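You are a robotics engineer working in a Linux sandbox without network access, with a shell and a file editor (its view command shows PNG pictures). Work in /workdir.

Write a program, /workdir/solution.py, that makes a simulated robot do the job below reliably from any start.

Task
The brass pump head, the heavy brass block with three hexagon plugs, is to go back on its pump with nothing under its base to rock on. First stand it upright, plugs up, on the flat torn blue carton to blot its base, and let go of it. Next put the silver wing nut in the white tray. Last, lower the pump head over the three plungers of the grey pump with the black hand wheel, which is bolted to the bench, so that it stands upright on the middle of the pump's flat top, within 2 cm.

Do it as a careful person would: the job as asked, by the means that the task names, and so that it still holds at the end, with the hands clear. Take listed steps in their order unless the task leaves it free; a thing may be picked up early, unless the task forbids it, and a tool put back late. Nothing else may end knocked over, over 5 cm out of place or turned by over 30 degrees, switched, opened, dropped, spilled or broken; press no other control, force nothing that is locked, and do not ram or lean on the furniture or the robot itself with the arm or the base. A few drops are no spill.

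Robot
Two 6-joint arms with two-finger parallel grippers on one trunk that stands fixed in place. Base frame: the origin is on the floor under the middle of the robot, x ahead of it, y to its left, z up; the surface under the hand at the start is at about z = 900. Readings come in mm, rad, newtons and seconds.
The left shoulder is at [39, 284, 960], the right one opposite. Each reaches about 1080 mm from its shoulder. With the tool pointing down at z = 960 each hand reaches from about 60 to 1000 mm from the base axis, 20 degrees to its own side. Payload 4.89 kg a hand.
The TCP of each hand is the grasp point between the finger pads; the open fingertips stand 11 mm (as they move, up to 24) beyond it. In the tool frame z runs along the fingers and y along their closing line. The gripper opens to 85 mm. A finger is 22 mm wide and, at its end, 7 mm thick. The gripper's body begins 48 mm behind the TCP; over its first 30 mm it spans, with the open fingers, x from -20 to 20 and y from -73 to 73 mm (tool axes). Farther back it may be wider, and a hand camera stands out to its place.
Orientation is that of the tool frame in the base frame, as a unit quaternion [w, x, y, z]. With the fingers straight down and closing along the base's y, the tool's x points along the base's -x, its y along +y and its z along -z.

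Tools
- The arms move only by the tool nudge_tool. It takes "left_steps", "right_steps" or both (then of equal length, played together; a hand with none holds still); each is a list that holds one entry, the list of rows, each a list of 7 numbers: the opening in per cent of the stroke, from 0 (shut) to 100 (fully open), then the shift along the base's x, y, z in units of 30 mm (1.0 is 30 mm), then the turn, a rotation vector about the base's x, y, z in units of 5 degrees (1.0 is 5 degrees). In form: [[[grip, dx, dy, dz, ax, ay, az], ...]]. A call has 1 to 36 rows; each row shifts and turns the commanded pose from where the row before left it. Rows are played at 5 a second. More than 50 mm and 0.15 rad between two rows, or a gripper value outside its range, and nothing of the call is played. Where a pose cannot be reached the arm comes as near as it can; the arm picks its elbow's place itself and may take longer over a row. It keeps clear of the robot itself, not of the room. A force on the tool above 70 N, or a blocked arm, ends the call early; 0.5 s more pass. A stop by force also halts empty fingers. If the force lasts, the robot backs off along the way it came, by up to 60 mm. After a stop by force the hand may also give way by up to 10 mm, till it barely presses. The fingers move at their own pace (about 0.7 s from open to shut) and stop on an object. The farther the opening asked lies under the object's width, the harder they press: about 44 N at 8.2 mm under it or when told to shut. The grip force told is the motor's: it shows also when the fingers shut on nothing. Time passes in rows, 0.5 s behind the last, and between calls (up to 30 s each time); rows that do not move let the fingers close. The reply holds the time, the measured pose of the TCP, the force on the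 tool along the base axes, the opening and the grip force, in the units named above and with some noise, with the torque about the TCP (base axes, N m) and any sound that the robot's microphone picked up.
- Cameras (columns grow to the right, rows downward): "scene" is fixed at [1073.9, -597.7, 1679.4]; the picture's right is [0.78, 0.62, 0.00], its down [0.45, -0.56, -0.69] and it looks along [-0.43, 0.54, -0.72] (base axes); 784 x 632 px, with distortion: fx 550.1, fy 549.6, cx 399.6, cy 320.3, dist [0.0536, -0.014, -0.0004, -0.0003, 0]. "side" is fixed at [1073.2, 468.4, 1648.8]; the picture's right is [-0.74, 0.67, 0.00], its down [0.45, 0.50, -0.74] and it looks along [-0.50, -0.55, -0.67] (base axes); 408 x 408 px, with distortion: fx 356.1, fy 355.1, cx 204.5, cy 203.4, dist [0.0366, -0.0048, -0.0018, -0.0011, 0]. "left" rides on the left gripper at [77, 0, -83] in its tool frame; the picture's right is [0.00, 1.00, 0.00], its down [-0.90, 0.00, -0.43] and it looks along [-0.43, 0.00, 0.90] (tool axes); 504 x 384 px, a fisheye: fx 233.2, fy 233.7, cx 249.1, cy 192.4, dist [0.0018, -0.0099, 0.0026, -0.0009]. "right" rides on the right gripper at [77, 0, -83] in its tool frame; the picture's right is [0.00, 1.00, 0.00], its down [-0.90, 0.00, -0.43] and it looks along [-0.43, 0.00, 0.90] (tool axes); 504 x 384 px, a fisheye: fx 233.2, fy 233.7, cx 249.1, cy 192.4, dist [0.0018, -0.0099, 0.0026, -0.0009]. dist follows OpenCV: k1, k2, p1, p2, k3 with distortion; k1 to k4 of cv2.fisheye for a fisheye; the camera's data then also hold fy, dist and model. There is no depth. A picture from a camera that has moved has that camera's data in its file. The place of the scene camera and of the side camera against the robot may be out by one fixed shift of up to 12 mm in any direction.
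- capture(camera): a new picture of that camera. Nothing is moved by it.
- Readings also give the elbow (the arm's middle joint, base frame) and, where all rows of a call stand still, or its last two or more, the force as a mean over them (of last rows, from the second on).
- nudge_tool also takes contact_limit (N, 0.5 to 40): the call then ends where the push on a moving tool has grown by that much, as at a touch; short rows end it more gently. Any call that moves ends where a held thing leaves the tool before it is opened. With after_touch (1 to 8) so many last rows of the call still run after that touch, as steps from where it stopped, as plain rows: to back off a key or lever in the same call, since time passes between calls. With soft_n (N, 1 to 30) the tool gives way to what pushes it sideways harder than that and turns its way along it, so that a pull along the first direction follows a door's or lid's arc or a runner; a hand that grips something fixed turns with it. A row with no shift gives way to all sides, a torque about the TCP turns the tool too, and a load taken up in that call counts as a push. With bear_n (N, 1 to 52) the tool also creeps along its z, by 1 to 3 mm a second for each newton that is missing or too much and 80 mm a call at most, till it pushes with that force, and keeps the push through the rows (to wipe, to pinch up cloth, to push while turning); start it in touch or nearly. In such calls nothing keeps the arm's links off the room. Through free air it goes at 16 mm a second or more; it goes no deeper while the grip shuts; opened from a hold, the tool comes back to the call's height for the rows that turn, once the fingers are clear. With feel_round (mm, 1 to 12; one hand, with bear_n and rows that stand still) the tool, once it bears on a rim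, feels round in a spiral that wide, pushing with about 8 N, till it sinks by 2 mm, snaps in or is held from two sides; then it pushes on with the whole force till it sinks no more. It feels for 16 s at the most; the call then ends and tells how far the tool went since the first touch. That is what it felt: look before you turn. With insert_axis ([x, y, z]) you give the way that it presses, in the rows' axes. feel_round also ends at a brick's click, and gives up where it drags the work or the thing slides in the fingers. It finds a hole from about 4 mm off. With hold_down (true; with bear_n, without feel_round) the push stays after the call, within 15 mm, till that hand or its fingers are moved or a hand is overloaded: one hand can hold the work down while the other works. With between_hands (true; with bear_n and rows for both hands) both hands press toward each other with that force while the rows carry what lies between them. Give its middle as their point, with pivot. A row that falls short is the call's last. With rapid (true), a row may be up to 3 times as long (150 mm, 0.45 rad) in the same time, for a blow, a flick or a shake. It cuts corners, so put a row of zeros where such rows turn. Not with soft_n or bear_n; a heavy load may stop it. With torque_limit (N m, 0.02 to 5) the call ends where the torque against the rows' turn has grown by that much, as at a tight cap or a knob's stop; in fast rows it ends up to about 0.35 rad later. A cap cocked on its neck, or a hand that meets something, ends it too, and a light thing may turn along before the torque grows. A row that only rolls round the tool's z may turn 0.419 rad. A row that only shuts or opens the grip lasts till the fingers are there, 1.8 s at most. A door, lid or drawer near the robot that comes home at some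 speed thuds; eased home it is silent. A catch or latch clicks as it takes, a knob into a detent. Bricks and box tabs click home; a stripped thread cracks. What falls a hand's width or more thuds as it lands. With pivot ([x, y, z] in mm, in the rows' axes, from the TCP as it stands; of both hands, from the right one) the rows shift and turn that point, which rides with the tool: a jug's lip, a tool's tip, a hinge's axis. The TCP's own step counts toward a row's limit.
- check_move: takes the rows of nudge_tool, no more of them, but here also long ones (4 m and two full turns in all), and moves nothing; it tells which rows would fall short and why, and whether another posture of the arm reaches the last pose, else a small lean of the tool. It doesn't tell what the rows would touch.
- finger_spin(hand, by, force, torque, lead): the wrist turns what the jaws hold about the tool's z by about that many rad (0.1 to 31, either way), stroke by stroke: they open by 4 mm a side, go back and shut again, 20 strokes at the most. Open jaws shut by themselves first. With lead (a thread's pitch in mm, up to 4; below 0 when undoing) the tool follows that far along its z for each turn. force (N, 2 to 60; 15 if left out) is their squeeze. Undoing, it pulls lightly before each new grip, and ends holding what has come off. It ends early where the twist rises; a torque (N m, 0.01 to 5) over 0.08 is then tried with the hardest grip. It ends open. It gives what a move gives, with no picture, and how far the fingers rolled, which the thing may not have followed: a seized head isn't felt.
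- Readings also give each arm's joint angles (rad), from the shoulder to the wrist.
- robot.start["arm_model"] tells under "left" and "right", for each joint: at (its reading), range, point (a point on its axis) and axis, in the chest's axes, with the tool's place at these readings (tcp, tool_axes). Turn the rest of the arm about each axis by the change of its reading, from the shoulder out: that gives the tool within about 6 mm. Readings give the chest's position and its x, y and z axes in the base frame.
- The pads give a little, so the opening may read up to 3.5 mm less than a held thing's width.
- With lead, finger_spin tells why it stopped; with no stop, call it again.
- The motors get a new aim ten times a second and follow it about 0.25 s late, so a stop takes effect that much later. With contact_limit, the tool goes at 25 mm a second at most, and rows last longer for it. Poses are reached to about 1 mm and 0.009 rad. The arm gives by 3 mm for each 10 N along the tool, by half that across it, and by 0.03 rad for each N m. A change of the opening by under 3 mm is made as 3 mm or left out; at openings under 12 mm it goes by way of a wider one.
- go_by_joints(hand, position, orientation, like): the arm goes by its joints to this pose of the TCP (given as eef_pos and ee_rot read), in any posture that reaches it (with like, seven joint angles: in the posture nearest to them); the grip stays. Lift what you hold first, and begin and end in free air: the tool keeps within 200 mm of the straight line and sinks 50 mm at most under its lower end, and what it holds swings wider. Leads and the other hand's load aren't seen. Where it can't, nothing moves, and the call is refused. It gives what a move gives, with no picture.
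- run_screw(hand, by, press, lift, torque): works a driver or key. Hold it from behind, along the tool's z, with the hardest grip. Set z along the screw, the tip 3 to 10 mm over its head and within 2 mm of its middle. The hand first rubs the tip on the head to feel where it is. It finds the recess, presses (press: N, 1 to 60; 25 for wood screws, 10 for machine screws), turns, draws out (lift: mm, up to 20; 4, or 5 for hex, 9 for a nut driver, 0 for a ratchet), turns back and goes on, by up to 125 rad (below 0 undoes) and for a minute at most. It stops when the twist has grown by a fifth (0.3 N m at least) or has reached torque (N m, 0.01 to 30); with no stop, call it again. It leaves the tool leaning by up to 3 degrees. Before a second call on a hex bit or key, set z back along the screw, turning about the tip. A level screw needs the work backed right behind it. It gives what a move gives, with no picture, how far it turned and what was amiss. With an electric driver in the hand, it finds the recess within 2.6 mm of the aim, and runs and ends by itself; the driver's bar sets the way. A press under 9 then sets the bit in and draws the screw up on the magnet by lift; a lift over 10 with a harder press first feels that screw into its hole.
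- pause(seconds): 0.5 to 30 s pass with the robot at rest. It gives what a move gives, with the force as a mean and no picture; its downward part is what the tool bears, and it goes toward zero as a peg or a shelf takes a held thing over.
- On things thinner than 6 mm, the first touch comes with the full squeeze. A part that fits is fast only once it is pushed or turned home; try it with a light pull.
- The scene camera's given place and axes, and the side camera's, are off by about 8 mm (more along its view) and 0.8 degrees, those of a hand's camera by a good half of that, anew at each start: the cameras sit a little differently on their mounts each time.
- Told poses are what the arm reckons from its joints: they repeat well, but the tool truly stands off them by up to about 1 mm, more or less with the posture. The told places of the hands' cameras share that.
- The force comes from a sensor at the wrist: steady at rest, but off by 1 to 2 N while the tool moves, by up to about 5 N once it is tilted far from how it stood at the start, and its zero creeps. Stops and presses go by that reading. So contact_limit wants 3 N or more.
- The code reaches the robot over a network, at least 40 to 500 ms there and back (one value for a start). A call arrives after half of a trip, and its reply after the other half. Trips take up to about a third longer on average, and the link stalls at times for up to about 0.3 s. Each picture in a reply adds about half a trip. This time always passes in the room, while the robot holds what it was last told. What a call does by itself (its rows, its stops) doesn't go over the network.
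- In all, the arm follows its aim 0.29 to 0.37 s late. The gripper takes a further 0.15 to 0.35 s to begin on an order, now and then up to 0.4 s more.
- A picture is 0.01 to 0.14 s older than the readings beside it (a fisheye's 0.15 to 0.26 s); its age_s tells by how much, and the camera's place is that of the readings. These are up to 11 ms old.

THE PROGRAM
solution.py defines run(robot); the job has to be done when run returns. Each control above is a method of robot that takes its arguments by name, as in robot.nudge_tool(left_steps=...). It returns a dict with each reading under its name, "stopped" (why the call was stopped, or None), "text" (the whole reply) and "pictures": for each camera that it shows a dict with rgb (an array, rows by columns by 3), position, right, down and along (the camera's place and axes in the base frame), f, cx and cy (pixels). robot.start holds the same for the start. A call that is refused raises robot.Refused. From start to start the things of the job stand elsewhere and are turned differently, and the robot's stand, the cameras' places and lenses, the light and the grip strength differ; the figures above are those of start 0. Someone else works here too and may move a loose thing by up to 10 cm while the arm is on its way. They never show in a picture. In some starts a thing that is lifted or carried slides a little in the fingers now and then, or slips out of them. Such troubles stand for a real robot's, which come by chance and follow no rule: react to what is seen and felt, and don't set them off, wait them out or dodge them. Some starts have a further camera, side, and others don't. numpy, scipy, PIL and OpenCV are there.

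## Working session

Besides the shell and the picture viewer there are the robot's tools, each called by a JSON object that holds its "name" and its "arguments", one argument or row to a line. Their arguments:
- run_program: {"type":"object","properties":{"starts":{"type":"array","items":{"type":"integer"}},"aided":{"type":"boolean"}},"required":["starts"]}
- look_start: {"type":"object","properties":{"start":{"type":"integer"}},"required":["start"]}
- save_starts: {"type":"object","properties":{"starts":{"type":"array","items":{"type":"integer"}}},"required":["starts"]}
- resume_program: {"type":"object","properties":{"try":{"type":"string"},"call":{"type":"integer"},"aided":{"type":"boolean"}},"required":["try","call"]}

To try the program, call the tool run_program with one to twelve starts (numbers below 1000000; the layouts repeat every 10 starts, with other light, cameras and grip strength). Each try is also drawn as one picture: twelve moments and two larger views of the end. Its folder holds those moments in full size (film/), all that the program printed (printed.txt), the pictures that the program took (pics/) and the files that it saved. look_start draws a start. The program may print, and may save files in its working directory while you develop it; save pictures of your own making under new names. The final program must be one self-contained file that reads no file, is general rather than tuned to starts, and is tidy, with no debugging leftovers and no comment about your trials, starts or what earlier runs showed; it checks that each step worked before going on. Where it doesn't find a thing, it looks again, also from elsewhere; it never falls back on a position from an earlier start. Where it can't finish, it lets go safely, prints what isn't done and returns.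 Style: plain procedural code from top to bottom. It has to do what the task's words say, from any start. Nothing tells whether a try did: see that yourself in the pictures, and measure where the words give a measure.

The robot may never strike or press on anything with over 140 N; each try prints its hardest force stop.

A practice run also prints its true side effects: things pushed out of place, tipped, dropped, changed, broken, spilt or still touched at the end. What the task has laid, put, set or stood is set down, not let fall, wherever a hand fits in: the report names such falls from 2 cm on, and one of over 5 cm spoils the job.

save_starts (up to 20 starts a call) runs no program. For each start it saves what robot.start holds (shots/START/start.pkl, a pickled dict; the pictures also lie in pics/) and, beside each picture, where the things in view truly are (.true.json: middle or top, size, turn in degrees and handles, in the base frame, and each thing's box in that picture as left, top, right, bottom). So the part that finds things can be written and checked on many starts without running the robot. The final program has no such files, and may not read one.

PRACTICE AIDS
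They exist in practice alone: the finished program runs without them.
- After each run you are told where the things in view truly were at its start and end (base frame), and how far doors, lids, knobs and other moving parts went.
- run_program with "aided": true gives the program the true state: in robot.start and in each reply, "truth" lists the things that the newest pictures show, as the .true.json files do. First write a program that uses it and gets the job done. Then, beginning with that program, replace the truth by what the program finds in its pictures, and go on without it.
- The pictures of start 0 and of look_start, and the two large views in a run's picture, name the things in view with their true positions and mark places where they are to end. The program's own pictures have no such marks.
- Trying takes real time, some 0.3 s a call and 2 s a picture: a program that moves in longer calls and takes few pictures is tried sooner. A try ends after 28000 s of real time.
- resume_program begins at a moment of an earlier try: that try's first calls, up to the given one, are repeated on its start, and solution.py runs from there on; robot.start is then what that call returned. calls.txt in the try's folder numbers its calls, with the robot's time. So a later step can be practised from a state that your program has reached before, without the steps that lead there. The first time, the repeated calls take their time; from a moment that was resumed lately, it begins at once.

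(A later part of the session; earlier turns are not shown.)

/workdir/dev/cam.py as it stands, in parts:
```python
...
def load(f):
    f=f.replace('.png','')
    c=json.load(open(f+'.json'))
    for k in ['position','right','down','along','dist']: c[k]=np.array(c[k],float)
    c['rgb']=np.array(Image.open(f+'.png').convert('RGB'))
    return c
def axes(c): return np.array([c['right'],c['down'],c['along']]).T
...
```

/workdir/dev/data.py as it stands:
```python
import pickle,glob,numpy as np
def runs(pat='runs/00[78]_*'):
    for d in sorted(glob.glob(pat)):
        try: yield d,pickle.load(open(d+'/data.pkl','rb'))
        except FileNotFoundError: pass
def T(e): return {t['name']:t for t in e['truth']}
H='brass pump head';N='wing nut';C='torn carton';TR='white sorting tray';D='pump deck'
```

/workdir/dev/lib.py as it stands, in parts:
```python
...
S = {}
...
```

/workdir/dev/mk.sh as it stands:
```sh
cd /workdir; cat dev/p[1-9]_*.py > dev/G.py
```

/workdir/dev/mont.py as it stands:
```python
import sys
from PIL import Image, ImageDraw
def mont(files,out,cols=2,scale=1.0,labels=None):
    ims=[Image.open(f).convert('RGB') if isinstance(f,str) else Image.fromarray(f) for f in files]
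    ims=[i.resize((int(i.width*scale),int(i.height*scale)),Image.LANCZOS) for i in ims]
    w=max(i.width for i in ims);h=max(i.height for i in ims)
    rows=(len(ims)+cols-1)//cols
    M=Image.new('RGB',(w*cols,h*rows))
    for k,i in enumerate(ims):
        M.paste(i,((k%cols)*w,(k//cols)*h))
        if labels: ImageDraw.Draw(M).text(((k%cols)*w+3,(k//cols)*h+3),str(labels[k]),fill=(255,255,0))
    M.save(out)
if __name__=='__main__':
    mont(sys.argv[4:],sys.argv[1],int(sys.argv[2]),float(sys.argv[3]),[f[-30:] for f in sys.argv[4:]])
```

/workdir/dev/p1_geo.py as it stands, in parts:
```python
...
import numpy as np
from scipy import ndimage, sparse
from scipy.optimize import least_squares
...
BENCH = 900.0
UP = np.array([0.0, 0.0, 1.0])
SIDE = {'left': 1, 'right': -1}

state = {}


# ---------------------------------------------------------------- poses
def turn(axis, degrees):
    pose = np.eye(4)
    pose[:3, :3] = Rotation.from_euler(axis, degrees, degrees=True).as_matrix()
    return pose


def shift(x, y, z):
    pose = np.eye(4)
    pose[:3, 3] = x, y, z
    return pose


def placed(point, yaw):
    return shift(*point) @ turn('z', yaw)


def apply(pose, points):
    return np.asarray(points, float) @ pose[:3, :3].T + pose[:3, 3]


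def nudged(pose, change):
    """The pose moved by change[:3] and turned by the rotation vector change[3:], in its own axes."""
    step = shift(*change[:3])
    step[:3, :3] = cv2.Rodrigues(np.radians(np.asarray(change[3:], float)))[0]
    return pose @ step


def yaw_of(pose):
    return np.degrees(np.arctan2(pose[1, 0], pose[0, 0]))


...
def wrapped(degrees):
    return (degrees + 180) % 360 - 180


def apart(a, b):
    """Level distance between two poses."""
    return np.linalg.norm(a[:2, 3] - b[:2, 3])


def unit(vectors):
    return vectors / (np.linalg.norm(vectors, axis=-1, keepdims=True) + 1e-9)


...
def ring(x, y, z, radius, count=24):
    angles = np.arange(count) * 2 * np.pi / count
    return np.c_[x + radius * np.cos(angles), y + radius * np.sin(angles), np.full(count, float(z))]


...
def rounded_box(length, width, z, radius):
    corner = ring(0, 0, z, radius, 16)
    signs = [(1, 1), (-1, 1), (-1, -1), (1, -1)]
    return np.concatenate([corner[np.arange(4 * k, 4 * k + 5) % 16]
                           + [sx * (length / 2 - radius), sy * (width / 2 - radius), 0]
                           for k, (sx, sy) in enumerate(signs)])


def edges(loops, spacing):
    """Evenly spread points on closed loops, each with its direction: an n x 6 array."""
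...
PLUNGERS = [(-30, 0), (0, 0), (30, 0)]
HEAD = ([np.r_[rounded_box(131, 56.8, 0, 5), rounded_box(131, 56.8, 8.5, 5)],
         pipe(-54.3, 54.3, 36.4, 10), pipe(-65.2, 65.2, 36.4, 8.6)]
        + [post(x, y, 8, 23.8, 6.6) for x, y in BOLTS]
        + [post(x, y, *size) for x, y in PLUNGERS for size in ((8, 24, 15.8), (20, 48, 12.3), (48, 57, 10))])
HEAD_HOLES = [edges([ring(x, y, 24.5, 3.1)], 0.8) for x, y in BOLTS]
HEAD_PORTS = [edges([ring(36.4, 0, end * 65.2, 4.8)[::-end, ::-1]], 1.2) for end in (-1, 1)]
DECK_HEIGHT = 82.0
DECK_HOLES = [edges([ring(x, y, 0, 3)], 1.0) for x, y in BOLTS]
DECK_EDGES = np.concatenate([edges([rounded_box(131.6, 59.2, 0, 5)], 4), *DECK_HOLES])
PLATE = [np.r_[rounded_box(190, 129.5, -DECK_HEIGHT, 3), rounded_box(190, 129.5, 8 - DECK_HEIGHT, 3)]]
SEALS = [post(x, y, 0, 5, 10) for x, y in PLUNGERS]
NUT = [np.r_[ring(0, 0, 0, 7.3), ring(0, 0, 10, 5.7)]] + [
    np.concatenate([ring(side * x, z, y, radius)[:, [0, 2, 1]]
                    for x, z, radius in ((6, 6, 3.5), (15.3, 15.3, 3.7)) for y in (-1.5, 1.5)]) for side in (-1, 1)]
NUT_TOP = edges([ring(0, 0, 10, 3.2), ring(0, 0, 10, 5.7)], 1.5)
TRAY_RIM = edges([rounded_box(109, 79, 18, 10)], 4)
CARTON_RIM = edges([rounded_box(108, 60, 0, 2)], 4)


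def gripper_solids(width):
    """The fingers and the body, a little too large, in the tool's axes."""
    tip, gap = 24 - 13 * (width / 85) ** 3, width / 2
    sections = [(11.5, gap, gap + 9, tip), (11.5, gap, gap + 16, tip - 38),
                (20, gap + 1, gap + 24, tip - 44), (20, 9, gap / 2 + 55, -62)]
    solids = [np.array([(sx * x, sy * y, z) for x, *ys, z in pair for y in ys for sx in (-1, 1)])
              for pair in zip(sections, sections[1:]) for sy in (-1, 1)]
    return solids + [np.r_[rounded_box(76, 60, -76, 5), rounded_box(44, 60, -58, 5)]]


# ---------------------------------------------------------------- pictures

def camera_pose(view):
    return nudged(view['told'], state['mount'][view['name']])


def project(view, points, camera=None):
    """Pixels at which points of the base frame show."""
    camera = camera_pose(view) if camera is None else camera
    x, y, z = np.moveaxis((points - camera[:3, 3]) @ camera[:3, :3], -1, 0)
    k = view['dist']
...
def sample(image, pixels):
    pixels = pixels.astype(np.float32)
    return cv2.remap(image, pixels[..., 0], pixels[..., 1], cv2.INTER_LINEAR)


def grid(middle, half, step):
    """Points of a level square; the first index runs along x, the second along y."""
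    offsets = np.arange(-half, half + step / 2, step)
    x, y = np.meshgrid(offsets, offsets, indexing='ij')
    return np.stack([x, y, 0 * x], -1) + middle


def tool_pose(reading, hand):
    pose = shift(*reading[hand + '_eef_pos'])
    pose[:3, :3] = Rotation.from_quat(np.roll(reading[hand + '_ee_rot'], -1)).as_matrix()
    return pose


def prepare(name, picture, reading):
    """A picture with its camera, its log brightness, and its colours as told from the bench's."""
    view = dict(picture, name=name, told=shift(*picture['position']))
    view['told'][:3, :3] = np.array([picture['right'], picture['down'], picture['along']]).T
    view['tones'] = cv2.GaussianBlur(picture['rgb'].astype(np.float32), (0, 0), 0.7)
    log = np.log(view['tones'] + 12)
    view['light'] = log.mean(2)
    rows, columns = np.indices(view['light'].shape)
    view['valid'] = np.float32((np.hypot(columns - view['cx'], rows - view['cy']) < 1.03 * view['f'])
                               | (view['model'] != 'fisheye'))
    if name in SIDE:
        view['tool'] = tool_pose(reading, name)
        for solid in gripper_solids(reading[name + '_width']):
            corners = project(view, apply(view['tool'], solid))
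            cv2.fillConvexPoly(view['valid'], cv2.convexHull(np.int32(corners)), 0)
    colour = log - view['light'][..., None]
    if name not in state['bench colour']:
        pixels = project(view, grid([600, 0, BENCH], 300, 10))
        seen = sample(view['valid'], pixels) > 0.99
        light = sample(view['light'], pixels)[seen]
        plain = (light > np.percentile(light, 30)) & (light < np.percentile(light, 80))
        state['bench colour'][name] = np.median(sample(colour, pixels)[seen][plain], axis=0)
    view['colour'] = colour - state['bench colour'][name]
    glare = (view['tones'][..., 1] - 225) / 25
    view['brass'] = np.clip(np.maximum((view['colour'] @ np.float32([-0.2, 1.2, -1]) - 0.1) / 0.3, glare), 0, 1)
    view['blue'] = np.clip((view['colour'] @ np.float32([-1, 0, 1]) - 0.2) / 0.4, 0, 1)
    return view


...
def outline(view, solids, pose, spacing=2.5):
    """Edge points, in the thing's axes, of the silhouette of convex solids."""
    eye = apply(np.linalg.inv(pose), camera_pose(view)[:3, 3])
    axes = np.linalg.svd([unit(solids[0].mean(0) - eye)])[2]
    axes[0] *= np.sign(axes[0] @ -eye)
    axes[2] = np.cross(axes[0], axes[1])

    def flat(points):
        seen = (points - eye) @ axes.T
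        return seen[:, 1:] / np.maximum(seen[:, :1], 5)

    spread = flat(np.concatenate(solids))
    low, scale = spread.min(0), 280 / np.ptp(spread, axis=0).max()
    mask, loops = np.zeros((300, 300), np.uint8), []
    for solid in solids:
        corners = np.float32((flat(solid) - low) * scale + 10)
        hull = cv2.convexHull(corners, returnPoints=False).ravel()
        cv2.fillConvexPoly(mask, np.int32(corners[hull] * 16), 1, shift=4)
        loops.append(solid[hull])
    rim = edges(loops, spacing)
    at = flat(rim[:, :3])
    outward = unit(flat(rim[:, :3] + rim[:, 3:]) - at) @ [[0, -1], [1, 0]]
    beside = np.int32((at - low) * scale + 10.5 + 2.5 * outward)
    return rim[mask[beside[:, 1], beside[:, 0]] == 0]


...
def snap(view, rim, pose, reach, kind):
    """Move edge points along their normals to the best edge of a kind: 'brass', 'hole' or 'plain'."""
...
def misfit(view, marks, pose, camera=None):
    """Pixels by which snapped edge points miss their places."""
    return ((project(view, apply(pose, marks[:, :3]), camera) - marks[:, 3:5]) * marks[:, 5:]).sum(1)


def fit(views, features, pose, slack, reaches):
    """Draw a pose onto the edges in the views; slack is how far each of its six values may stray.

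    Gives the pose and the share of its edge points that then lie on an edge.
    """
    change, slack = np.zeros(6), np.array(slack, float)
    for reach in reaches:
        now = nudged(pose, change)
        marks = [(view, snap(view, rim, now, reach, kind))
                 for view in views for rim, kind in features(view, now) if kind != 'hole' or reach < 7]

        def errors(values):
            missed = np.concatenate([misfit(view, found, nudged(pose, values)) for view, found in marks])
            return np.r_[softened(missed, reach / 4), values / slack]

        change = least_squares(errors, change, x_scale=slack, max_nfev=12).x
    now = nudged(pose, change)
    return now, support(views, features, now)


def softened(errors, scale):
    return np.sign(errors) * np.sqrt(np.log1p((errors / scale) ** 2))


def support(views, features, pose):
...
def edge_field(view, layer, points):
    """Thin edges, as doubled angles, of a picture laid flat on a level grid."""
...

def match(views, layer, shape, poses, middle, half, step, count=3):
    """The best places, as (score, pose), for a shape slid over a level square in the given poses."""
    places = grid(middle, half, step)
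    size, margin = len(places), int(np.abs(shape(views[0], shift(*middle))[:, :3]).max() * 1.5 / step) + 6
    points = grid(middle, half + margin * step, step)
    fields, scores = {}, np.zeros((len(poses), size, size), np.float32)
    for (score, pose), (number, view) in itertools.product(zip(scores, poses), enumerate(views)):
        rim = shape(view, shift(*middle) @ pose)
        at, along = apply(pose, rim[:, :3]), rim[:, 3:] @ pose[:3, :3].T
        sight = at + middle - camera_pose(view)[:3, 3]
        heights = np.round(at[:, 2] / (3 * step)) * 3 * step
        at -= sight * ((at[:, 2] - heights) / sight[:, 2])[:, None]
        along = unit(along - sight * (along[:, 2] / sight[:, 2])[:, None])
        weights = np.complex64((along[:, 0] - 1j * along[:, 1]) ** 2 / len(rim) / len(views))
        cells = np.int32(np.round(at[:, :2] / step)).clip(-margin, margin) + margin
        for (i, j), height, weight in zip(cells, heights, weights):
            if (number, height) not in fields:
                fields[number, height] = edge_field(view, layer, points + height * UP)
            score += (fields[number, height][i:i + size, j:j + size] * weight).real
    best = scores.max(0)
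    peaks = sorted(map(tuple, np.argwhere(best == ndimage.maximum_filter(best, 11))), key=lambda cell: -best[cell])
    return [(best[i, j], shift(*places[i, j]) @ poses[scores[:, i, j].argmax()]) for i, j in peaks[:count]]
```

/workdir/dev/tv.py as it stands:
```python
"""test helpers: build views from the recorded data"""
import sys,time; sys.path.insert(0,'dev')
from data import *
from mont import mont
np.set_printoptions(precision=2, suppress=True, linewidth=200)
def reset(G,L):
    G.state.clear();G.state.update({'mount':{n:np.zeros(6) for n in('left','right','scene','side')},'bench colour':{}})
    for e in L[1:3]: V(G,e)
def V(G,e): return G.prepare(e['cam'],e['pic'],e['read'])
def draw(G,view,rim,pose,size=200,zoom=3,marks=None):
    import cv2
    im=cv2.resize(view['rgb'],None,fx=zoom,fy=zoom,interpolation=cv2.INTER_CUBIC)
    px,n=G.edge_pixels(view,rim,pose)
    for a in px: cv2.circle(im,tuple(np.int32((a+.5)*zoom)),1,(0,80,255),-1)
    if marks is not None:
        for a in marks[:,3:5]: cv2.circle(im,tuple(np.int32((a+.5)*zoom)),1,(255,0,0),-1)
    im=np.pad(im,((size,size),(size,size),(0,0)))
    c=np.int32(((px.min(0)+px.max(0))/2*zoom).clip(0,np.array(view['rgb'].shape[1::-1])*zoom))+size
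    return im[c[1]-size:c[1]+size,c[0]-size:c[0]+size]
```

View /workdir/view/a.png

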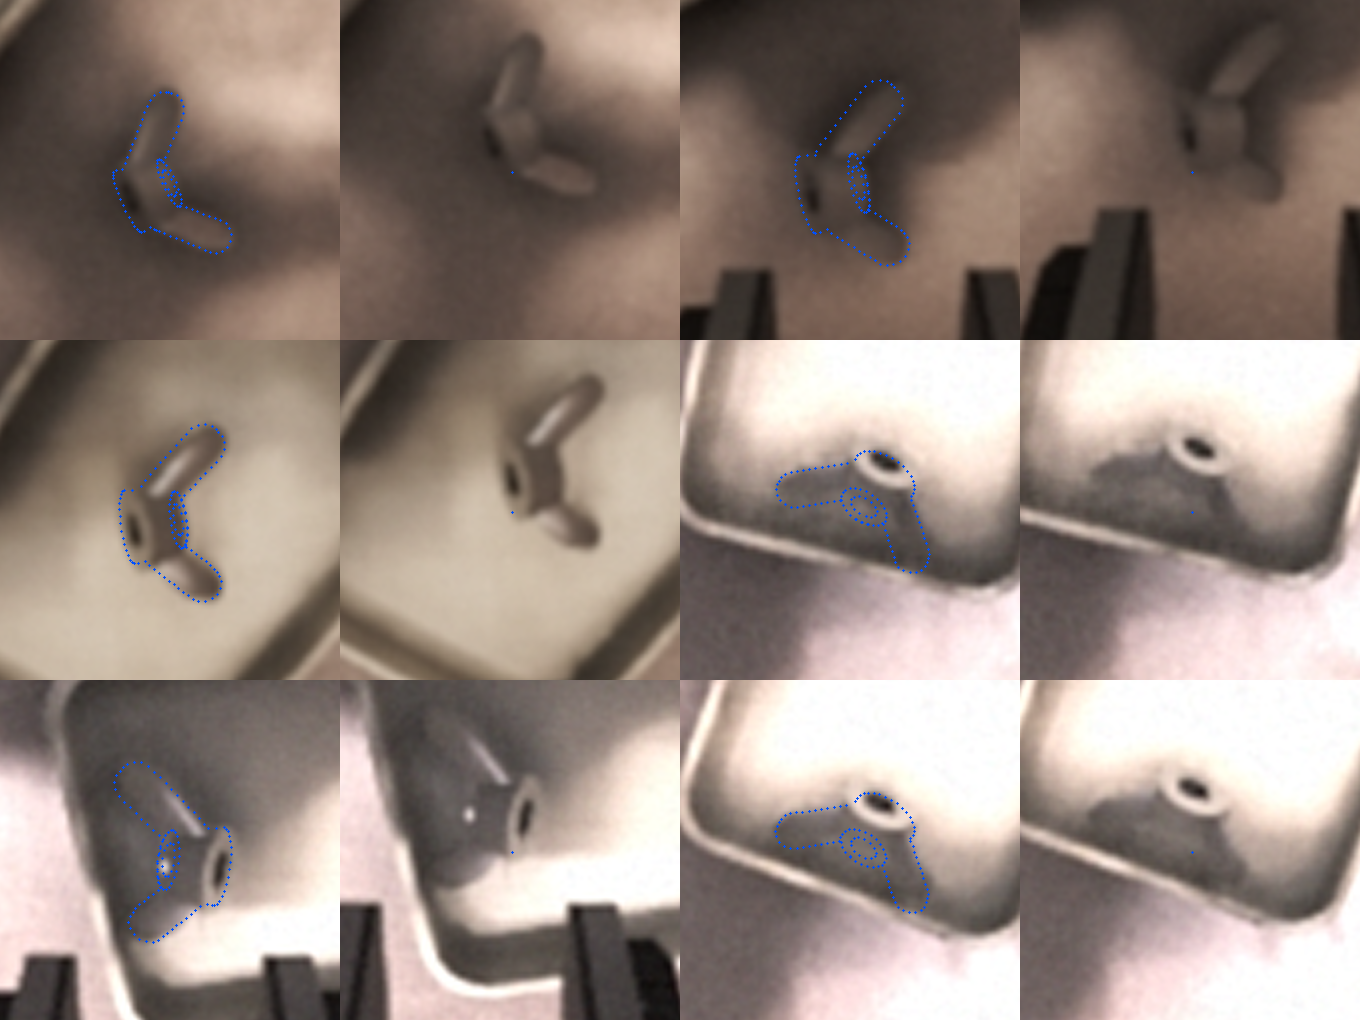

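```bash
cd /workdir; python3 - <<'E'
s=open('/workdir/dev/p1_geo.py').read()
s=s.replace("NUT_TOP = edges([ring(0, 0, 10, 3.2), ring(0, 0, 10, 5.7)], 1.5)\n","""NUT_TOP = edges([ring(0, 0, 10, 3.2), ring(0, 0, 10, 5.7)], 1.5)
NUT_FOOT = edges([ring(0, 0, 0, 3.2), ring(0, 0, 0, 7)], 1.5)
NUT_ON_ITS_SIDE = shift(0, 4, 9.3) @ turn('x', 114)
""").replace("ring(0, 0, 0, 7.3)","ring(0, 0, 0, 7)").replace("from scipy import ndimage, sparse","from scipy import ndimage")
s=s.replace("""def camera_pose(view):
    return nudged(view['told'], state['mount'][view['name']])
""","""def camera_pose(view):
    return nudged(view['told'], state['mount'].get(view['name'], np.zeros(6)))


def eye_of(view, pose):
    \"\"\"The camera's place in a thing's axes.\"\"\"
    return apply(np.linalg.inv(pose), camera_pose(view)[:3, 3])
""").replace("    eye = apply(np.linalg.inv(pose), camera_pose(view)[:3, 3])\n    axes","    eye = eye_of(view, pose)\n    axes")
s=s.replace("    Gives the pose and the share of its edge points that then lie on an edge.","    Gives the share of the edge points that then lie on an edge, and the pose.").replace("    return now, support(views, features, now)","    return support(views, features, now), now")
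s=s.replace("""def tool_pose(reading, hand):
    pose = shift(*reading[hand + '_eef_pos'])
    pose[:3, :3] = Rotation.from_quat(np.roll(reading[hand + '_ee_rot'], -1)).as_matrix()
    return pose


def prepare(name, picture, reading):
    \"\"\"A picture with its camera, its log brightness, and its colours as told from the bench's.\"\"\"
""","""def capture(name):
    \"\"\"A new picture with its camera, its log brightness, and its colours as told from the bench's.\"\"\"
    picture = call('capture', camera=name)['pictures'][name]
""").replace("""        view['tool'] = tool_pose(reading, name)
        for solid in gripper_solids(reading[name + '_width']):
            corners = project(view, apply(view['tool'], solid))
""","""        for solid in gripper_solids(opening(name)):
            corners = project(view, apply(where(name), solid))
""")
s=s.replace("""# ---------------------------------------------------------------- pictures
""","""# ---------------------------------------------------------------- readings and pictures

def call(control, **arguments):
    state['reading'] = getattr(state['robot'], control)(**arguments)
    return state['reading']


def where(hand):
    pose = shift(*state['reading'][hand + '_eef_pos'])
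    pose[:3, :3] = Rotation.from_quat(np.roll(state['reading'][hand + '_ee_rot'], -1)).as_matrix()
    return pose


def opening(hand):
    return state['reading'][hand + '_width']

""")
s=s.replace("""    view['colour'] = colour - state['bench colour'][name]
""","""    colour -= state['bench colour'][name]
""").replace("view['colour'] @","colour @")
open('/workdir/dev/p1_geo.py','w').write(s)
E
cat > dev/p2_find.py <<'E'


# ---------------------------------------------------------------- spotting the things
# A spotter gives (score, pose) for what it sees within a level square about a place.

def best_of(found):
    return max(found, key=lambda item: item[0], default=(0, None))


def yaws(step, span=180):
    return [turn('z', yaw) for yaw in range(0, span, step)]


def fixed(rim):
    return lambda view, pose: [(rim, 'plain')]


def pump_features(view, pose):
    return [(DECK_EDGES, 'plain'), (outline(view, SEALS, pose), 'plain'), (outline(view, PLATE, pose, 8), 'plain')]


def nut_features(view, pose):
    return [(outline(view, NUT, pose, 1.5), 'plain'), (NUT_TOP if eye_of(view, pose)[2] > 5 else NUT_FOOT, 'plain')]


def head_features(view, pose):
    eye = eye_of(view, pose)
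    holes = [hole for hole in HEAD_HOLES if not behind_towers(hole[:, :3].mean(0), eye)]
    ports = [port for port in HEAD_PORTS if unit(eye - port[0, :3])[0] * np.sign(port[0, 0]) > 0.25]
    return [(outline(view, HEAD, pose), 'brass')] + [(hole, 'hole') for hole in holes + ports]


def behind_towers(point, eye):
    x, y, z = (point + np.arange(2, 60, 2)[:, None] * unit(eye - point)).T
    return eye[2] < 40 or np.any((np.abs(y) < 14) & (np.abs(x) < np.where(z < 47, 68, 44)) & (z < 58))


def face(view, layer, pose, length, width):
    """A layer of the picture on a rectangle about a pose."""
    return sample(view[layer], project(view, apply(pose, grid(0, 0.5, 0.05) * [length, width, 1])))


def spot_pump(view, place, half):
    shape = fixed(np.r_[DECK_RIM, edges([PLATE[0][20:]], 8)])
    return match([view], 'light', shape, yaws(6), [*place[:2], BENCH + DECK_HEIGHT], half, 3)


def spot_carton(view, place, half):
    found = []
    for score, pose in match([view], 'blue', fixed(CARTON_RIM), yaws(4), [*place[:2], BENCH + 11], half, 2.5):
        seen = face(view, 'valid', pose, 100, 54) * (1 - face(view, 'brass', pose, 100, 54)) > 0.5
        blue = np.sum(face(view, 'blue', pose, 100, 54)[seen] > 0.3) / max(seen.sum(), 0.6 * seen.size)
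        found.append((blue * np.sqrt(np.clip(score, 0, 1)), pose))
    return found


def spot_tray(view, place, half):
    found = []
    for _, pose in match([view], 'light', fixed(TRAY_RIM), yaws(4), [*place[:2], BENCH], half, 2.5, count=4):
        score, pose = fit([view], fixed(TRAY_RIM), pose, [5, 5, 1, 0.1, 0.1, 5], (4, 2))
        steps = np.abs(np.diff(face(view, 'light', pose @ shift(0, 0, 6), 80, 50)))
        seen = face(view, 'valid', pose @ shift(0, 0, 6), 80, 50)[:, 1:] > 0.99
        found.append((score - 1.5 * np.sum(steps[seen] > 0.12) / (seen.sum() + 1), pose))
    return found


def spot_head(view, place, half):
    found = []
    for level in BENCH + np.array([5, DECK_HEIGHT + 5]):
        points = grid([*place[:2], level + 15], half + 70, 2)
        brass = sample(view['brass'] * view['valid'], project(view, points))
        labels, count = ndimage.label(cv2.GaussianBlur(brass, (0, 0), 3) > 0.45)
        for patch in (points[labels == label] for label in range(1, count + 1)):
            centre, size, angle = cv2.minAreaRect(np.float32(patch[:, :2]))
            pose = placed([*centre, level], angle + 90 * (size[0] < size[1]))
            if 1000 < len(patch) < 5000 and (level < BENCH + 50 or apart(pose, state['pump']) < 70):
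                _, pose = fit([view], head_features, pose, [20, 20, 8, 3, 3, 10], (14, 8))
                score, pose = fit([view], head_features, pose, [5, 5, 5, 5, 5, 5], (8, 6, 4, 2))
                found.append((score, by_fifth_hole([view], pose, HEAD_HOLES[4])))
    return found


def by_fifth_hole(views, pose, hole):
    """The pose, turned end for end if the fifth bolt hole shows better that way."""
    return max((pose, pose @ turn('z', 180)), key=lambda way: support(views, fixed(hole), way))


def track_head(view, guess):
    """The head near a guess that may be out by a slide in the fingers."""
    found = []
    for z, (x, pitch) in itertools.product((0, -12), ((0, 0), (7, 0), (-7, 0), (0, 8), (0, -8))):
        start = nudged(guess, [x, 0, z, 0, pitch, 0])
        found.append(fit([view], head_features, start, [6, 4, 8, 4, 5, 5], (16, 10, 6, 4, 3, 2)))
        if found[-1][0] > 0.7:
            break
    return best_of(found)


def spot_nut(views, place, half):
    found = []
    for poses in (yaws(12), [yaw @ NUT_ON_ITS_SIDE for yaw in yaws(15, 360)]):
        for _, pose in match(views, 'light', nut_features, poses, place, half, 1, count=4):
            found.append(fit(views, nut_features, pose, [2, 2, 1.5, 2, 2, 4], (3, 2)))
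    return found


def sight_pump(view, rough):
    """The pump in a close view, even if that camera is well off its told place."""
    poses = [placed(height * UP, yaw_of(rough) + yaw) for height in range(-16, 17, 8) for yaw in (-4, 0, 4)]
    _, pose = match([view], 'light', pump_features, poses, rough[:3, 3], 36, 1.5)[0]
    return fit([view], pump_features, pose, [5, 5, 6, 1, 1, 2], (5, 3, 2))


def calibrate(sightings):
    """Fit the hand cameras' mounts and the pump's pose to (view, pose) sightings of it."""
    rough = placed([*sightings[0][1][:2, 3], BENCH + DECK_HEIGHT], yaw_of(sightings[0][1]))
    marks = [np.concatenate([snap(view, rim, pose, 2, kind) for rim, kind in pump_features(view, pose)])
             for view, pose in sightings]
    slack = np.r_[[3, 3, 6, 0.35, 0.35, 0.35] * 2, 20, 20, 1, 5, [0.7] * 3 * len(sightings)]

    def errors(values):
        mounts = dict(zip(SIDE, values[:12].reshape(2, 6)))
        missed = [misfit(view, found, nudged(rough, [*values[12:15] + stray, 0, 0, values[15]]),
                         nudged(view['told'], mounts[view['name']]))
                  for (view, _), found, stray in zip(sightings, marks, values[16:].reshape(-1, 3))]
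        return np.r_[0.5 * softened(np.concatenate(missed), 0.7), values / slack]

    values = least_squares(errors, 0 * slack, x_scale=slack).x
    state['mount'] = dict(zip(SIDE, values[:12].reshape(2, 6)))
    pump = nudged(rough, [*values[12:15], 0, 0, values[15]])
    return by_fifth_hole([view for view, _ in sightings], pump, DECK_HOLES[4])
E
python3 - <<'E'
s=open('/workdir/dev/p1_geo.py').read()
s=s.replace("DECK_EDGES = np.concatenate([edges([rounded_box(131.6, 59.2, 0, 5)], 4), *DECK_HOLES])","DECK_RIM = edges([rounded_box(131.6, 59.2, 0, 5)], 4)\nDECK_EDGES = np.concatenate([DECK_RIM, *DECK_HOLES])")
s=s.replace("def match(views, layer, shape, poses,","def match(views, layer, features, poses,")
s=s.replace("""    places = grid(middle, half, step)
    size, margin = len(places), int(np.abs(shape(views[0], shift(*middle))[:, :3]).max() * 1.5 / step) + 6
""","""    def shape(view, pose):
        return np.concatenate([rim for rim, _ in features(view, shift(*middle) @ pose)])

    places = grid(middle, half, step)
    size, margin = len(places), int(np.abs(shape(views[0], poses[0])[:, :3]).max() * 1.5 / step) + 6
""").replace("rim = shape(view, shift(*middle) @ pose)","rim = shape(view, pose)")
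open('/workdir/dev/p1_geo.py','w').write(s)
s=open('/workdir/dev/tv.py').read()
s=s.replace("def V(G,e): return G.prepare(e['cam'],e['pic'],e['read'])","""class Fake:
    def capture(s,camera): return dict(s.e['read'],pictures={camera:s.e['pic']})
def V(G,e):
    f=Fake();f.e=e;G.state['robot']=f;return G.capture(e['cam'])
def joined(f): return lambda v,p:np.concatenate([r for r,_ in f(v,p)])""")
open('/workdir/dev/tv.py','w').write(s)
E
sh dev/mk.sh; cat > dev/t12.py <<'E'
from tv import *
import G,pickle
from G import *
ML=pickle.load(open('dev/lmount.pkl','rb'));MR=pickle.load(open('dev/rmount.pkl','rb'))
for d,L in runs():
    if d not in MR: continue
    reset(G,L);state['mount']={'left':ML[d][0],'right':MR[d]};state['pump']=ML[d][1];S=L[0]['start']
    wide=[V(G,L[1]),V(G,L[2])]+[V(G,dict(cam=c,pic=S['pictures'][c],read=S)) for c in('scene','side') if c in S['pictures']]
    for nm,f,tags in((C,spot_carton,('carton',)),(TR,spot_tray,('tray','nut_tray','nut_after')),(H,spot_head,('A_look','A_after','B_look','B_after','A_lostlook'))):
        c=np.array([T(e)[nm] for e in [S]+L[1:] if nm in T(e)][0]['centre']);o='';t0=time.time()
        for v in wide:
            o+=' |'+' '.join(f"{s:.2f}{'*' if np.linalg.norm(p[:2,3]-c[:2])<40 else ''}" for s,p in sorted(f(v,[650,0],480),key=lambda q:-q[0])[:2])
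        o+=f' ({time.time()-t0:.0f}s) close'
        for e in L[1:]:
            if e['tag'] in tags and nm in T(e):
                t=T(e)[nm];c=np.array(t['centre']);r=sorted(f(V(G,e),c+[20,-20,0],130),key=lambda q:-q[0])
                if not r: o+=' |none';continue
                s,p=r[0];dy=wrapped(yaw_of(p)-t['yaw']-180) if nm==H else wrapped(2*(yaw_of(p)-t['yaw']-90*(nm==C)))/2
                o+=f" |{s:.2f}/{r[1][0] if len(r)>1 else 0:.2f} {np.linalg.norm(apply(p,[0,0,24*(nm==H)])[:2]-c[:2]):.0f} {dy:.0f}"
        print(d[-2:],nm[-4:],o)
E
python3 dev/t12.py
```

```text
21 rton  |0.63* 0.38 |0.58* 0.30 |0.96* 0.32 |0.59* 0.00 (8s) close |0.78/0.46 13 -1
21 tray  |0.87* 0.76 |0.86* 0.73 |0.85* 0.39 |0.72 0.65* (8s) close |0.84/0.28 2 0 |0.74/0.25 1 2 |0.79/0.25 0 1
21 head  |0.77* |0.86* |0.87* |0.81* (2s) close |0.87/0.00 1 -0 |0.51/0.00 7 1 |0.83/0.00 1 -0 |0.81/0.36 1 -1
22 rton  |0.52* 0.40 |0.54 0.51* |0.85* 0.00 |0.61 0.59 (7s) close |0.62/0.40 11 -2
22 tray  |0.90* 0.64 |0.89* 0.79 |0.87* 0.42 |0.87* 0.54 (7s) close |0.88/0.36 3 -0 |0.89/0.42 2 0 |0.39/0.37 71 -7 |0.52/0.45 4 -4 |0.69/0.41 0 -0
22 head  |0.69* |0.89* |0.77* |0.86* (1s) close |0.84/0.00 1 -0 |0.83/0.00 1 -0 |0.86/0.00 2 -0 |0.86/0.00 1 0 |0.85/0.00 1 -0 |0.85/0.00 1 0 |0.76/0.00 1 1 |0.53/0.41 3 0
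23 rton  |0.72* 0.00 |0.74* 0.49 |0.86* 0.34 |0.67* 0.30* (7s) close |0.86/0.48 8 0
23 tray  |0.71* 0.47 |0.86* 0.82 |0.87* 0.67 |0.76* 0.33 (8s) close |0.81/0.36 0 1 |0.59/0.53 2 -0 |0.81/0.42 0 0 |0.77/0.36 1 -0
23 head  |0.83* |0.89* |0.89* |0.86* (2s) close |0.89/0.00 1 -0 |0.51/0.00 8 -179 |0.80/0.00 2 -0 |0.82/0.34 2 0
24 rton  |0.59* 0.32 |0.58* 0.29 |0.63* 0.40 |0.77* 0.48 (7s) close |0.69/0.31 10 -2
24 tray  |0.80* 0.42 |0.89* 0.76* |0.87* 0.75 |0.91* 0.55 (7s) close |0.72/0.36 2 -0 |0.65/0.60 5 -0 |0.65/0.33 2 2 |0.67/0.39 2 -1
24 head  |0.71* |0.88* 0.17 |0.76* 0.15 |0.83* (2s) close |0.84/0.00 2 -0 |0.76/0.00 2 -0 |0.79/0.00 2 -1 |0.82/0.45 2 -0
25 rton  |0.71* 0.28 |0.50* 0.26* |0.71* 0.39 |0.65* 0.20 (7s) close |0.73/0.29 11 -2
25 tray  |0.89* 0.73 |0.81 0.72 |0.85* 0.40 |0.86* 0.46 (7s) close |0.89/0.33 1 0 |0.82/0.70 3 -0 |0.86/0.34 1 -0 |0.63/0.36 1 1
25 head  |0.87* |0.83* |0.84* |0.80* (1s) close |0.87/0.00 2 -0 |0.49/0.00 6 1 |0.77/0.00 2 0 |0.79/0.45 2 0
28 rton  |0.57* 0.27* |0.54* 0.28* |0.75* 0.44* |0.55* 0.28* (7s) close |0.60/0.35 15 0
28 tray  |0.87* 0.61 |0.88* 0.71 |0.90* 0.67 |0.89* 0.59 (7s) close |0.81/0.37 1 -0 |0.86/0.58 4 -1 |0.86/0.34 2 -1 |0.77/0.24 1 -0
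28 head  |0.68* |0.87* 0.22 |0.82* |0.76* (2s) close |0.81/0.00 1 -0 |0.84/0.00 2 0 |0.83/0.00 2 -0 |0.76/0.00 2 0 |0.77/0.00 2 -0 |0.76/0.45 2 -0
29 rton  |0.66* 0.45* |0.53* 0.28 |0.71* 0.31 |0.73* 0.32* (7s) close |0.72/0.29 13 -2
29 tray  |0.80* 0.62 |0.82 0.75 |0.78* 0.15 |0.88* 0.71 (8s) close |0.65/0.37 1 0 |0.73/0.67 4 -2 |0.82/0.22 1 -0 |0.67/0.28 1 0
29 head  |0.85* |0.38 0.31 |0.79* |0.87* 0.55 (2s) close |0.82/0.00 1 -0 |0.57/0.00 9 -180 |0.84/0.00 2 0 |0.82/0.44 1 -0
30 rton  |0.53* 0.42* |0.48* 0.44* |0.60* 0.32* |0.58* 0.38* (8s) close |0.60/0.39 10 -2
30 tray  |0.87* 0.61 |0.87* 0.58 |0.61* 0.32 |0.88* 0.87 (9s) close |0.89/0.46 2 -0 |0.82/0.52 0 -0 |0.79/0.53 1 0
30 head  |0.83* |0.84* 0.37 |0.78* |0.85* (2s) close |0.86/0.00 1 -0 |0.51/0.00 9 -179 |0.85/0.00 2 0 |0.40/0.33 54 -177
31 rton  |0.67* 0.31 |0.64* 0.30 |0.85* 0.49 |0.62* 0.37* (9s) close |0.82/0.33 10 -1
31 tray  |0.87* 0.51 |0.76 0.76* |0.82* 0.40 |0.88* 0.72 (9s) close |0.86/0.37 0 0 |0.81/0.67 2 -1 |0.81/0.39 3 1 |0.79/0.30 1 1
31 head  |0.78* |0.85* |0.82* |0.72* (2s) close |0.86/0.00 1 -0 |0.60/0.00 5 -179 |0.84/0.00 2 0 |0.82/0.43 2 -0
32 rton  |0.60* 0.36* |0.59* 0.52 |0.67* 0.60 |0.59* 0.00 (8s) close |0.68/0.42 12 -2
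32 tray  |0.82* 0.52 |0.88* 0.68 |0.87* 0.72 |0.90* 0.51 (9s) close |0.88/0.37 2 -0 |0.76/0.44 1 0 |0.68/0.49 3 -0
32 head  |0.81* |0.88* |0.86* 0.41 |0.80* (2s) close |0.88/0.00 2 -0 |0.47/0.00 13 -2 |0.78/0.00 2 -0 |0.82/0.36 2 0
```

```bash
cd /workdir; python3 - <<'E'
s=open('/workdir/dev/p1_geo.py').read()
s=s.replace("    glare = (view['tones'][..., 1] - 225) / 25\n","    glare = np.minimum((view['tones'][..., 1] - 225) / 40, 0.5)\n")
open('/workdir/dev/p1_geo.py','w').write(s)
s=open('/workdir/dev/p2_find.py').read()
s=s.replace("    for level in BENCH + np.array([5, DECK_HEIGHT + 5]):\n","    for level, least in itertools.product((BENCH + 5, BENCH + DECK_HEIGHT + 5), (0.35, 0.6)):\n").replace("(0, 0), 3) > 0.45)","(0, 0), 3) > least)")
open('/workdir/dev/p2_find.py','w').write(s)
E
cat > dev/p3_move.py <<'E'


# ---------------------------------------------------------------- moving the arms

def tool(point, heading, lean):
    """A tool pose with the fingers down, leaning forward along the heading; the camera trails."""
    return placed(point, heading) @ turn('y', 180 - lean)


def raised(pose, height):
    return shift(0, 0, height) @ pose


def arm_base(hand):
    return np.array([60, 420 * SIDE[hand], 960])


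def azimuth(hand, point):
    x, y = point[:2] - arm_base(hand)[:2]
    return np.degrees(np.arctan2(y, x))


def twist(hand, pose):
    """How far the tool is turned from heading straight away from its arm's base."""
    return wrapped(np.degrees(np.arctan2(-pose[0, 1], pose[1, 1])) - azimuth(hand, pose[:3, 3]))


def reachable(hand, pose):
    wrist = pose[:3, 3] - 242 * pose[:3, 2] - arm_base(hand)
    swing = np.arctan2(wrist[1], wrist[0]) + SIDE[hand] * np.arcsin(min(134 / np.hypot(*wrist[:2]), 1))
    axis = np.array([-np.sin(swing), np.cos(swing), 0])
    span = np.linalg.norm(wrist - 100 * unit(np.cross(pose[:3, 2], axis)) + 134 * SIDE[hand] * axis)
    return span < 808 and abs(twist(hand, pose)) < 145


def hand_points(width):
    """Points on the outside of a hand and its camera, in the tool's axes."""
    solids = gripper_solids(width)
    return np.concatenate(solids + [solids[0] * [0, 1, 1], solids[1] * [0, 1, 1], HAND_CAMERA])


def obstacles():
    """What stands tall in the working area: (pose, lowest x, highest x, half width, height) each."""
    boxes = [(state['pump'], *box) for box in PUMP_BOXES] if 'pump' in state else []
    return boxes + [(state['head'], -66, 66, 29, 57)] * ('head' in state)


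def shortfall(points, floor, margin):
    """How far points must rise to be at the floor's height and a margin clear of the obstacles."""
    needed = floor - points[:, 2]
    for pose, first, last, half, top in obstacles():
        x, y, z = apply(np.linalg.inv(pose), points).T
        gap = np.hypot(x - np.clip(x, first, last), y - np.clip(y, -half, half))
        needed = np.maximum(needed, top + margin - z - 2.5 * np.maximum(gap - margin - 2, 0) - 99 * (gap > 2) * (margin == 0))
    return max(needed.max(), 0)


def passable(hand, pose, body, floor, margin):
    """The pose, raised till the body's points are clear and drawn in till it is in reach."""
    for _ in range(40):
        clear = raised(pose, shortfall(apply(pose, body), floor, margin))
        if reachable(hand, clear):
            break
        pose = shift(*6 * unit((arm_base(hand) - pose[:3, 3]) * [1, 1, 0])) @ pose
    return clear


def sweep(hand, start, end, via=None):
    """Closely spaced tool poses from start to end, turning the way that the wrist allows."""
    corners = np.array([start[:3, 3], *([] if via is None else [via]), end[:3, 3]])
    way = np.r_[0, np.cumsum(np.linalg.norm(np.diff(corners, axis=0), axis=1) + 1e-6)]
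    first, last = (azimuth(hand, pose[:3, 3]) + twist(hand, pose) for pose in (start, end))
    rest = turn('z', -first) @ start
    tilt = turn_between(rest, turn('z', -last) @ end)
    poses = []
    for share in np.linspace(0, 1, 2 + int(max(way[-1] / 24, abs(last - first) / 7))):
        pose = turn('z', first + share * (last - first)) @ nudged(np.eye(4), [0, 0, 0, *share * tilt]) @ rest
        pose[:3, 3] = [np.interp(share * way[-1], way, values) for values in corners.T]
        poses.append(pose)
    return poses


def turn_between(start, end):
    return Rotation.from_matrix(end[:3, :3] @ start[:3, :3].T).as_rotvec(degrees=True)


def follow(hand, poses, step=28, **limits):
    """Go through tool poses in rows of at most step mm; true if nothing stopped the hand."""
    rows, now = [], where(hand)
    for pose in poses:
        change = np.r_[pose[:3, 3] - now[:3, 3], turn_between(now, pose)]
        count = int(max(np.linalg.norm(change[:3]) / step, np.linalg.norm(change[3:]) / 8)) + 1
        rows += [[state['grip'][hand], *(change / count / [30, 30, 30, 5, 5, 5]).tolist()]] * count
        now = pose
    rows.append([state['grip'][hand]] + [0] * 6)
    for first in range(0, len(rows), 36):
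        if call('nudge_tool', **{hand + '_steps': [rows[first:first + 36]]}, **limits)['stopped']:
            return False
    return True


def set_fingers(hand, width):
    state['grip'][hand] = min(width / 0.85, 100)
    call('nudge_tool', **{hand + '_steps': [[[state['grip'][hand]] + [0] * 6] * 4]})


def travel(hand, goal, width=85):
    """Take an empty hand over everything to the goal, or as near to it as is clear."""
    state['grip'][hand] = min(width / 0.85, 100)
    body = hand_points(85)
    path = [passable(hand, pose, body, BENCH + 75, 20) for pose in sweep(hand, where(hand), goal)]
    if not follow(hand, path, 40):
        raise RuntimeError(f"the {hand} hand was stopped on its way: {state['reading']['stopped']}")


def park(hand):
    goal = tool([380, 560 * SIDE[hand], 1200], 0, 0)
    if apart(where(hand), goal) > 20:
        travel(hand, goal)


def use(hand):
    """Get the other hand out of this one's way."""
    park('left' if hand == 'right' else 'right')


def route(hand, goal, load, height):
    """Tool poses that carry a load (points in the tool's axes) low over the emptiest part of the bench."""
    start, body = where(hand), np.r_[load, hand_points(opening(hand))]
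    ends = np.array([start[:3, 3], goal[:3, 3]])
    low, high = ends.min(0) - [130, 40, 0], ends.max(0) + [0, 40, 0]
    vias = [ends.mean(0)]
    if apart(start, goal) > 120:
        vias += list(itertools.product(np.arange(low[0], high[0], 40), np.arange(low[1], high[1], 60), [0]))
    routes = []
    for via in vias:
        level = sweep(hand, raised(start, -start[2, 3]), raised(goal, -goal[2, 3]), [*via[:2], 0])
        path = [passable(hand, raised(pose, BENCH), body, BENCH + height, 22) for pose in level]
        under = np.array([apply(pose, load) for pose in path])
        cells = np.int32((under[..., :2] - AREA[:2] + AREA_HALF) / 4).clip(0, len(state['clutter']) - 1)
        risk = 1 + 12 * state['clutter'][cells[..., 0], cells[..., 1]].mean(1) + (under[..., 2].min(1) - BENCH) / 25
        routes.append((-risk[1:] @ np.linalg.norm(np.diff(under.mean(1), axis=0), axis=1), path))
    return best_of(routes)[1]


# ---------------------------------------------------------------- looking

def viewpoint(hand, point, distance, swing):
    """A tool pose from which the hand's camera looks at a point, as steeply as the arm allows."""
    for lean in range(-15, 50, 5):
        pose = tool([0, 0, 0], azimuth(hand, point) + swing, lean)
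        pose[:3, 3] = point - apply(pose, CAMERA_PLACE + distance * CAMERA_AXIS)
        if reachable(hand, pose):
            break
    return pose


def look_at(hand, point, distance, swing=0):
    use(hand)
    travel(hand, viewpoint(hand, np.asarray(point, float), distance, swing))
    return capture(hand)


def nearer_hand(point):
    return min(SIDE, key=lambda hand: np.linalg.norm(point[:2] - arm_base(hand)[:2]))


def survey(station):
    """Pictures of the whole working area from both hands and from the fixed cameras."""
    x, y, z, lean = STATIONS[station]
    for hand in sorted(SIDE, key=lambda hand: where(hand)[1, 3] * SIDE[hand]):
        travel(hand, tool([x, y * SIDE[hand], z], 0, lean))
    fixed_cameras = [name for name in state['robot'].start['pictures'] if name not in SIDE]
    state['survey'] = [capture(name) for name in [*SIDE, *fixed_cameras]]
    return state['survey']


def likely_places(spotter):
    """Places at which several wide pictures show a thing, best first; surveys anew when they run out."""
    for station in (None, *range(len(STATIONS))):
        found = [[item for item in spotter(view, AREA, AREA_HALF) if item[0] > 0.4]
                 for view in (state['survey'] if station is None else survey(station))]
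        ranked = [([best_of([item for item in items if apart(item[1], pose) < 45])[0] for items in found], pose)
                  for items in found for _, pose in sorted(items, key=lambda item: -item[0])]
        tried = []
        for scores, pose in sorted(ranked, key=lambda item: -np.sum(np.square(item[0]))):
            fresh = all(apart(pose, other) > 60 for other in tried)
            if fresh and len(tried) < 2 and (np.count_nonzero(scores) > 1 or max(scores) > 0.7):
                tried.append(pose)
                yield pose


def find(name, last=None):
    """A loose thing's pose from a close look: where it last was, else where wide pictures show it."""
    spotter, least = SPOTTERS[name]
    for guess in itertools.chain([] if last is None else [last], likely_places(spotter)):
        for swing in (0, 40, -40):
            place = guess[:3, 3]
            score, pose = best_of(spotter(look_at(nearer_hand(place), place, 230, swing), place, 130))
            if score > least and (apart(pose, guess) < 60 or swing):
                return pose
            if score > least / 2:
                guess = pose
            elif swing:
                break
    raise RuntimeError(f'the {name} was not found')


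def find_pump():
    """The pump's pose from close looks with both hands, which also calibrate their cameras."""
    for rough in likely_places(spot_pump):
        sightings = []
        for hand in sorted(SIDE, key=lambda hand: hand != nearer_hand(rough[:3, 3])):
            wide = hand == nearer_hand(rough[:3, 3])
            for swing in (0, -85, 85) if wide else (0, -30, 30):
                view = look_at(hand, rough[:3, 3], 175, swing)
                score, pose = sight_pump(view, rough)
                if score > 0.45:
                    sightings.append((view, pose))
                    rough = placed([*pose[:2, 3], rough[2, 3]], yaw_of(pose))
            if len(sightings) < 2:
                break
        if len(sightings) > 3 and len({view['name'] for view, _ in sightings}) == 2:
            return calibrate(sightings)
    raise RuntimeError('the pump was not found')


def clutter_map(views):
    """How thickly small things lie on each 4 mm square of the working area, from 0 to 1."""
    points = grid(AREA + 4 * UP, AREA_HALF, 4)
    busy = np.max([np.abs(edge_field(view, 'light', points)) for view in views], axis=0)
    return ndimage.uniform_filter(np.float32(busy > 0.6), 9)


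SPOTTERS = {'pump head': (spot_head, 0.62), 'carton': (spot_carton, 0.5), 'tray': (spot_tray, 0.55)}
E
python3 - <<'E'
s=open('/workdir/dev/p1_geo.py').read()
s=s.replace("""SIDE = {'left': 1, 'right': -1}
""","""SIDE = {'left': 1, 'right': -1}
AREA, AREA_HALF = np.array([650.0, 0.0, BENCH]), 480  # the middle and half side of the square that is searched
STATIONS = [(620, 230, 1220, -10), (680, 340, 1200, 5), (480, 260, 1220, 5)]  # survey poses: x, |y|, z, lean
CAMERA_PLACE, CAMERA_AXIS = np.array([77, 0, -83]), np.array([-0.43, 0, 0.9])  # in the tool's axes
""")
s=s.replace("""SEALS = [""","""PUMP_BOXES = [(-68, 68, 32, 0), (-74, 74, 52, -12), (68, 125, 42, 10)] + [(x - 6, x + 6, 6, 28) for x, _ in PLUNGERS]
SEALS = [""")
s=s.replace("""

def gripper_solids""","""HAND_CAMERA = np.array(list(itertools.product((40, 100), (-25, 25), (-110, -72))))


def gripper_solids""")
open('/workdir/dev/p1_geo.py','w').write(s)
E
```

```text
(no output)
```

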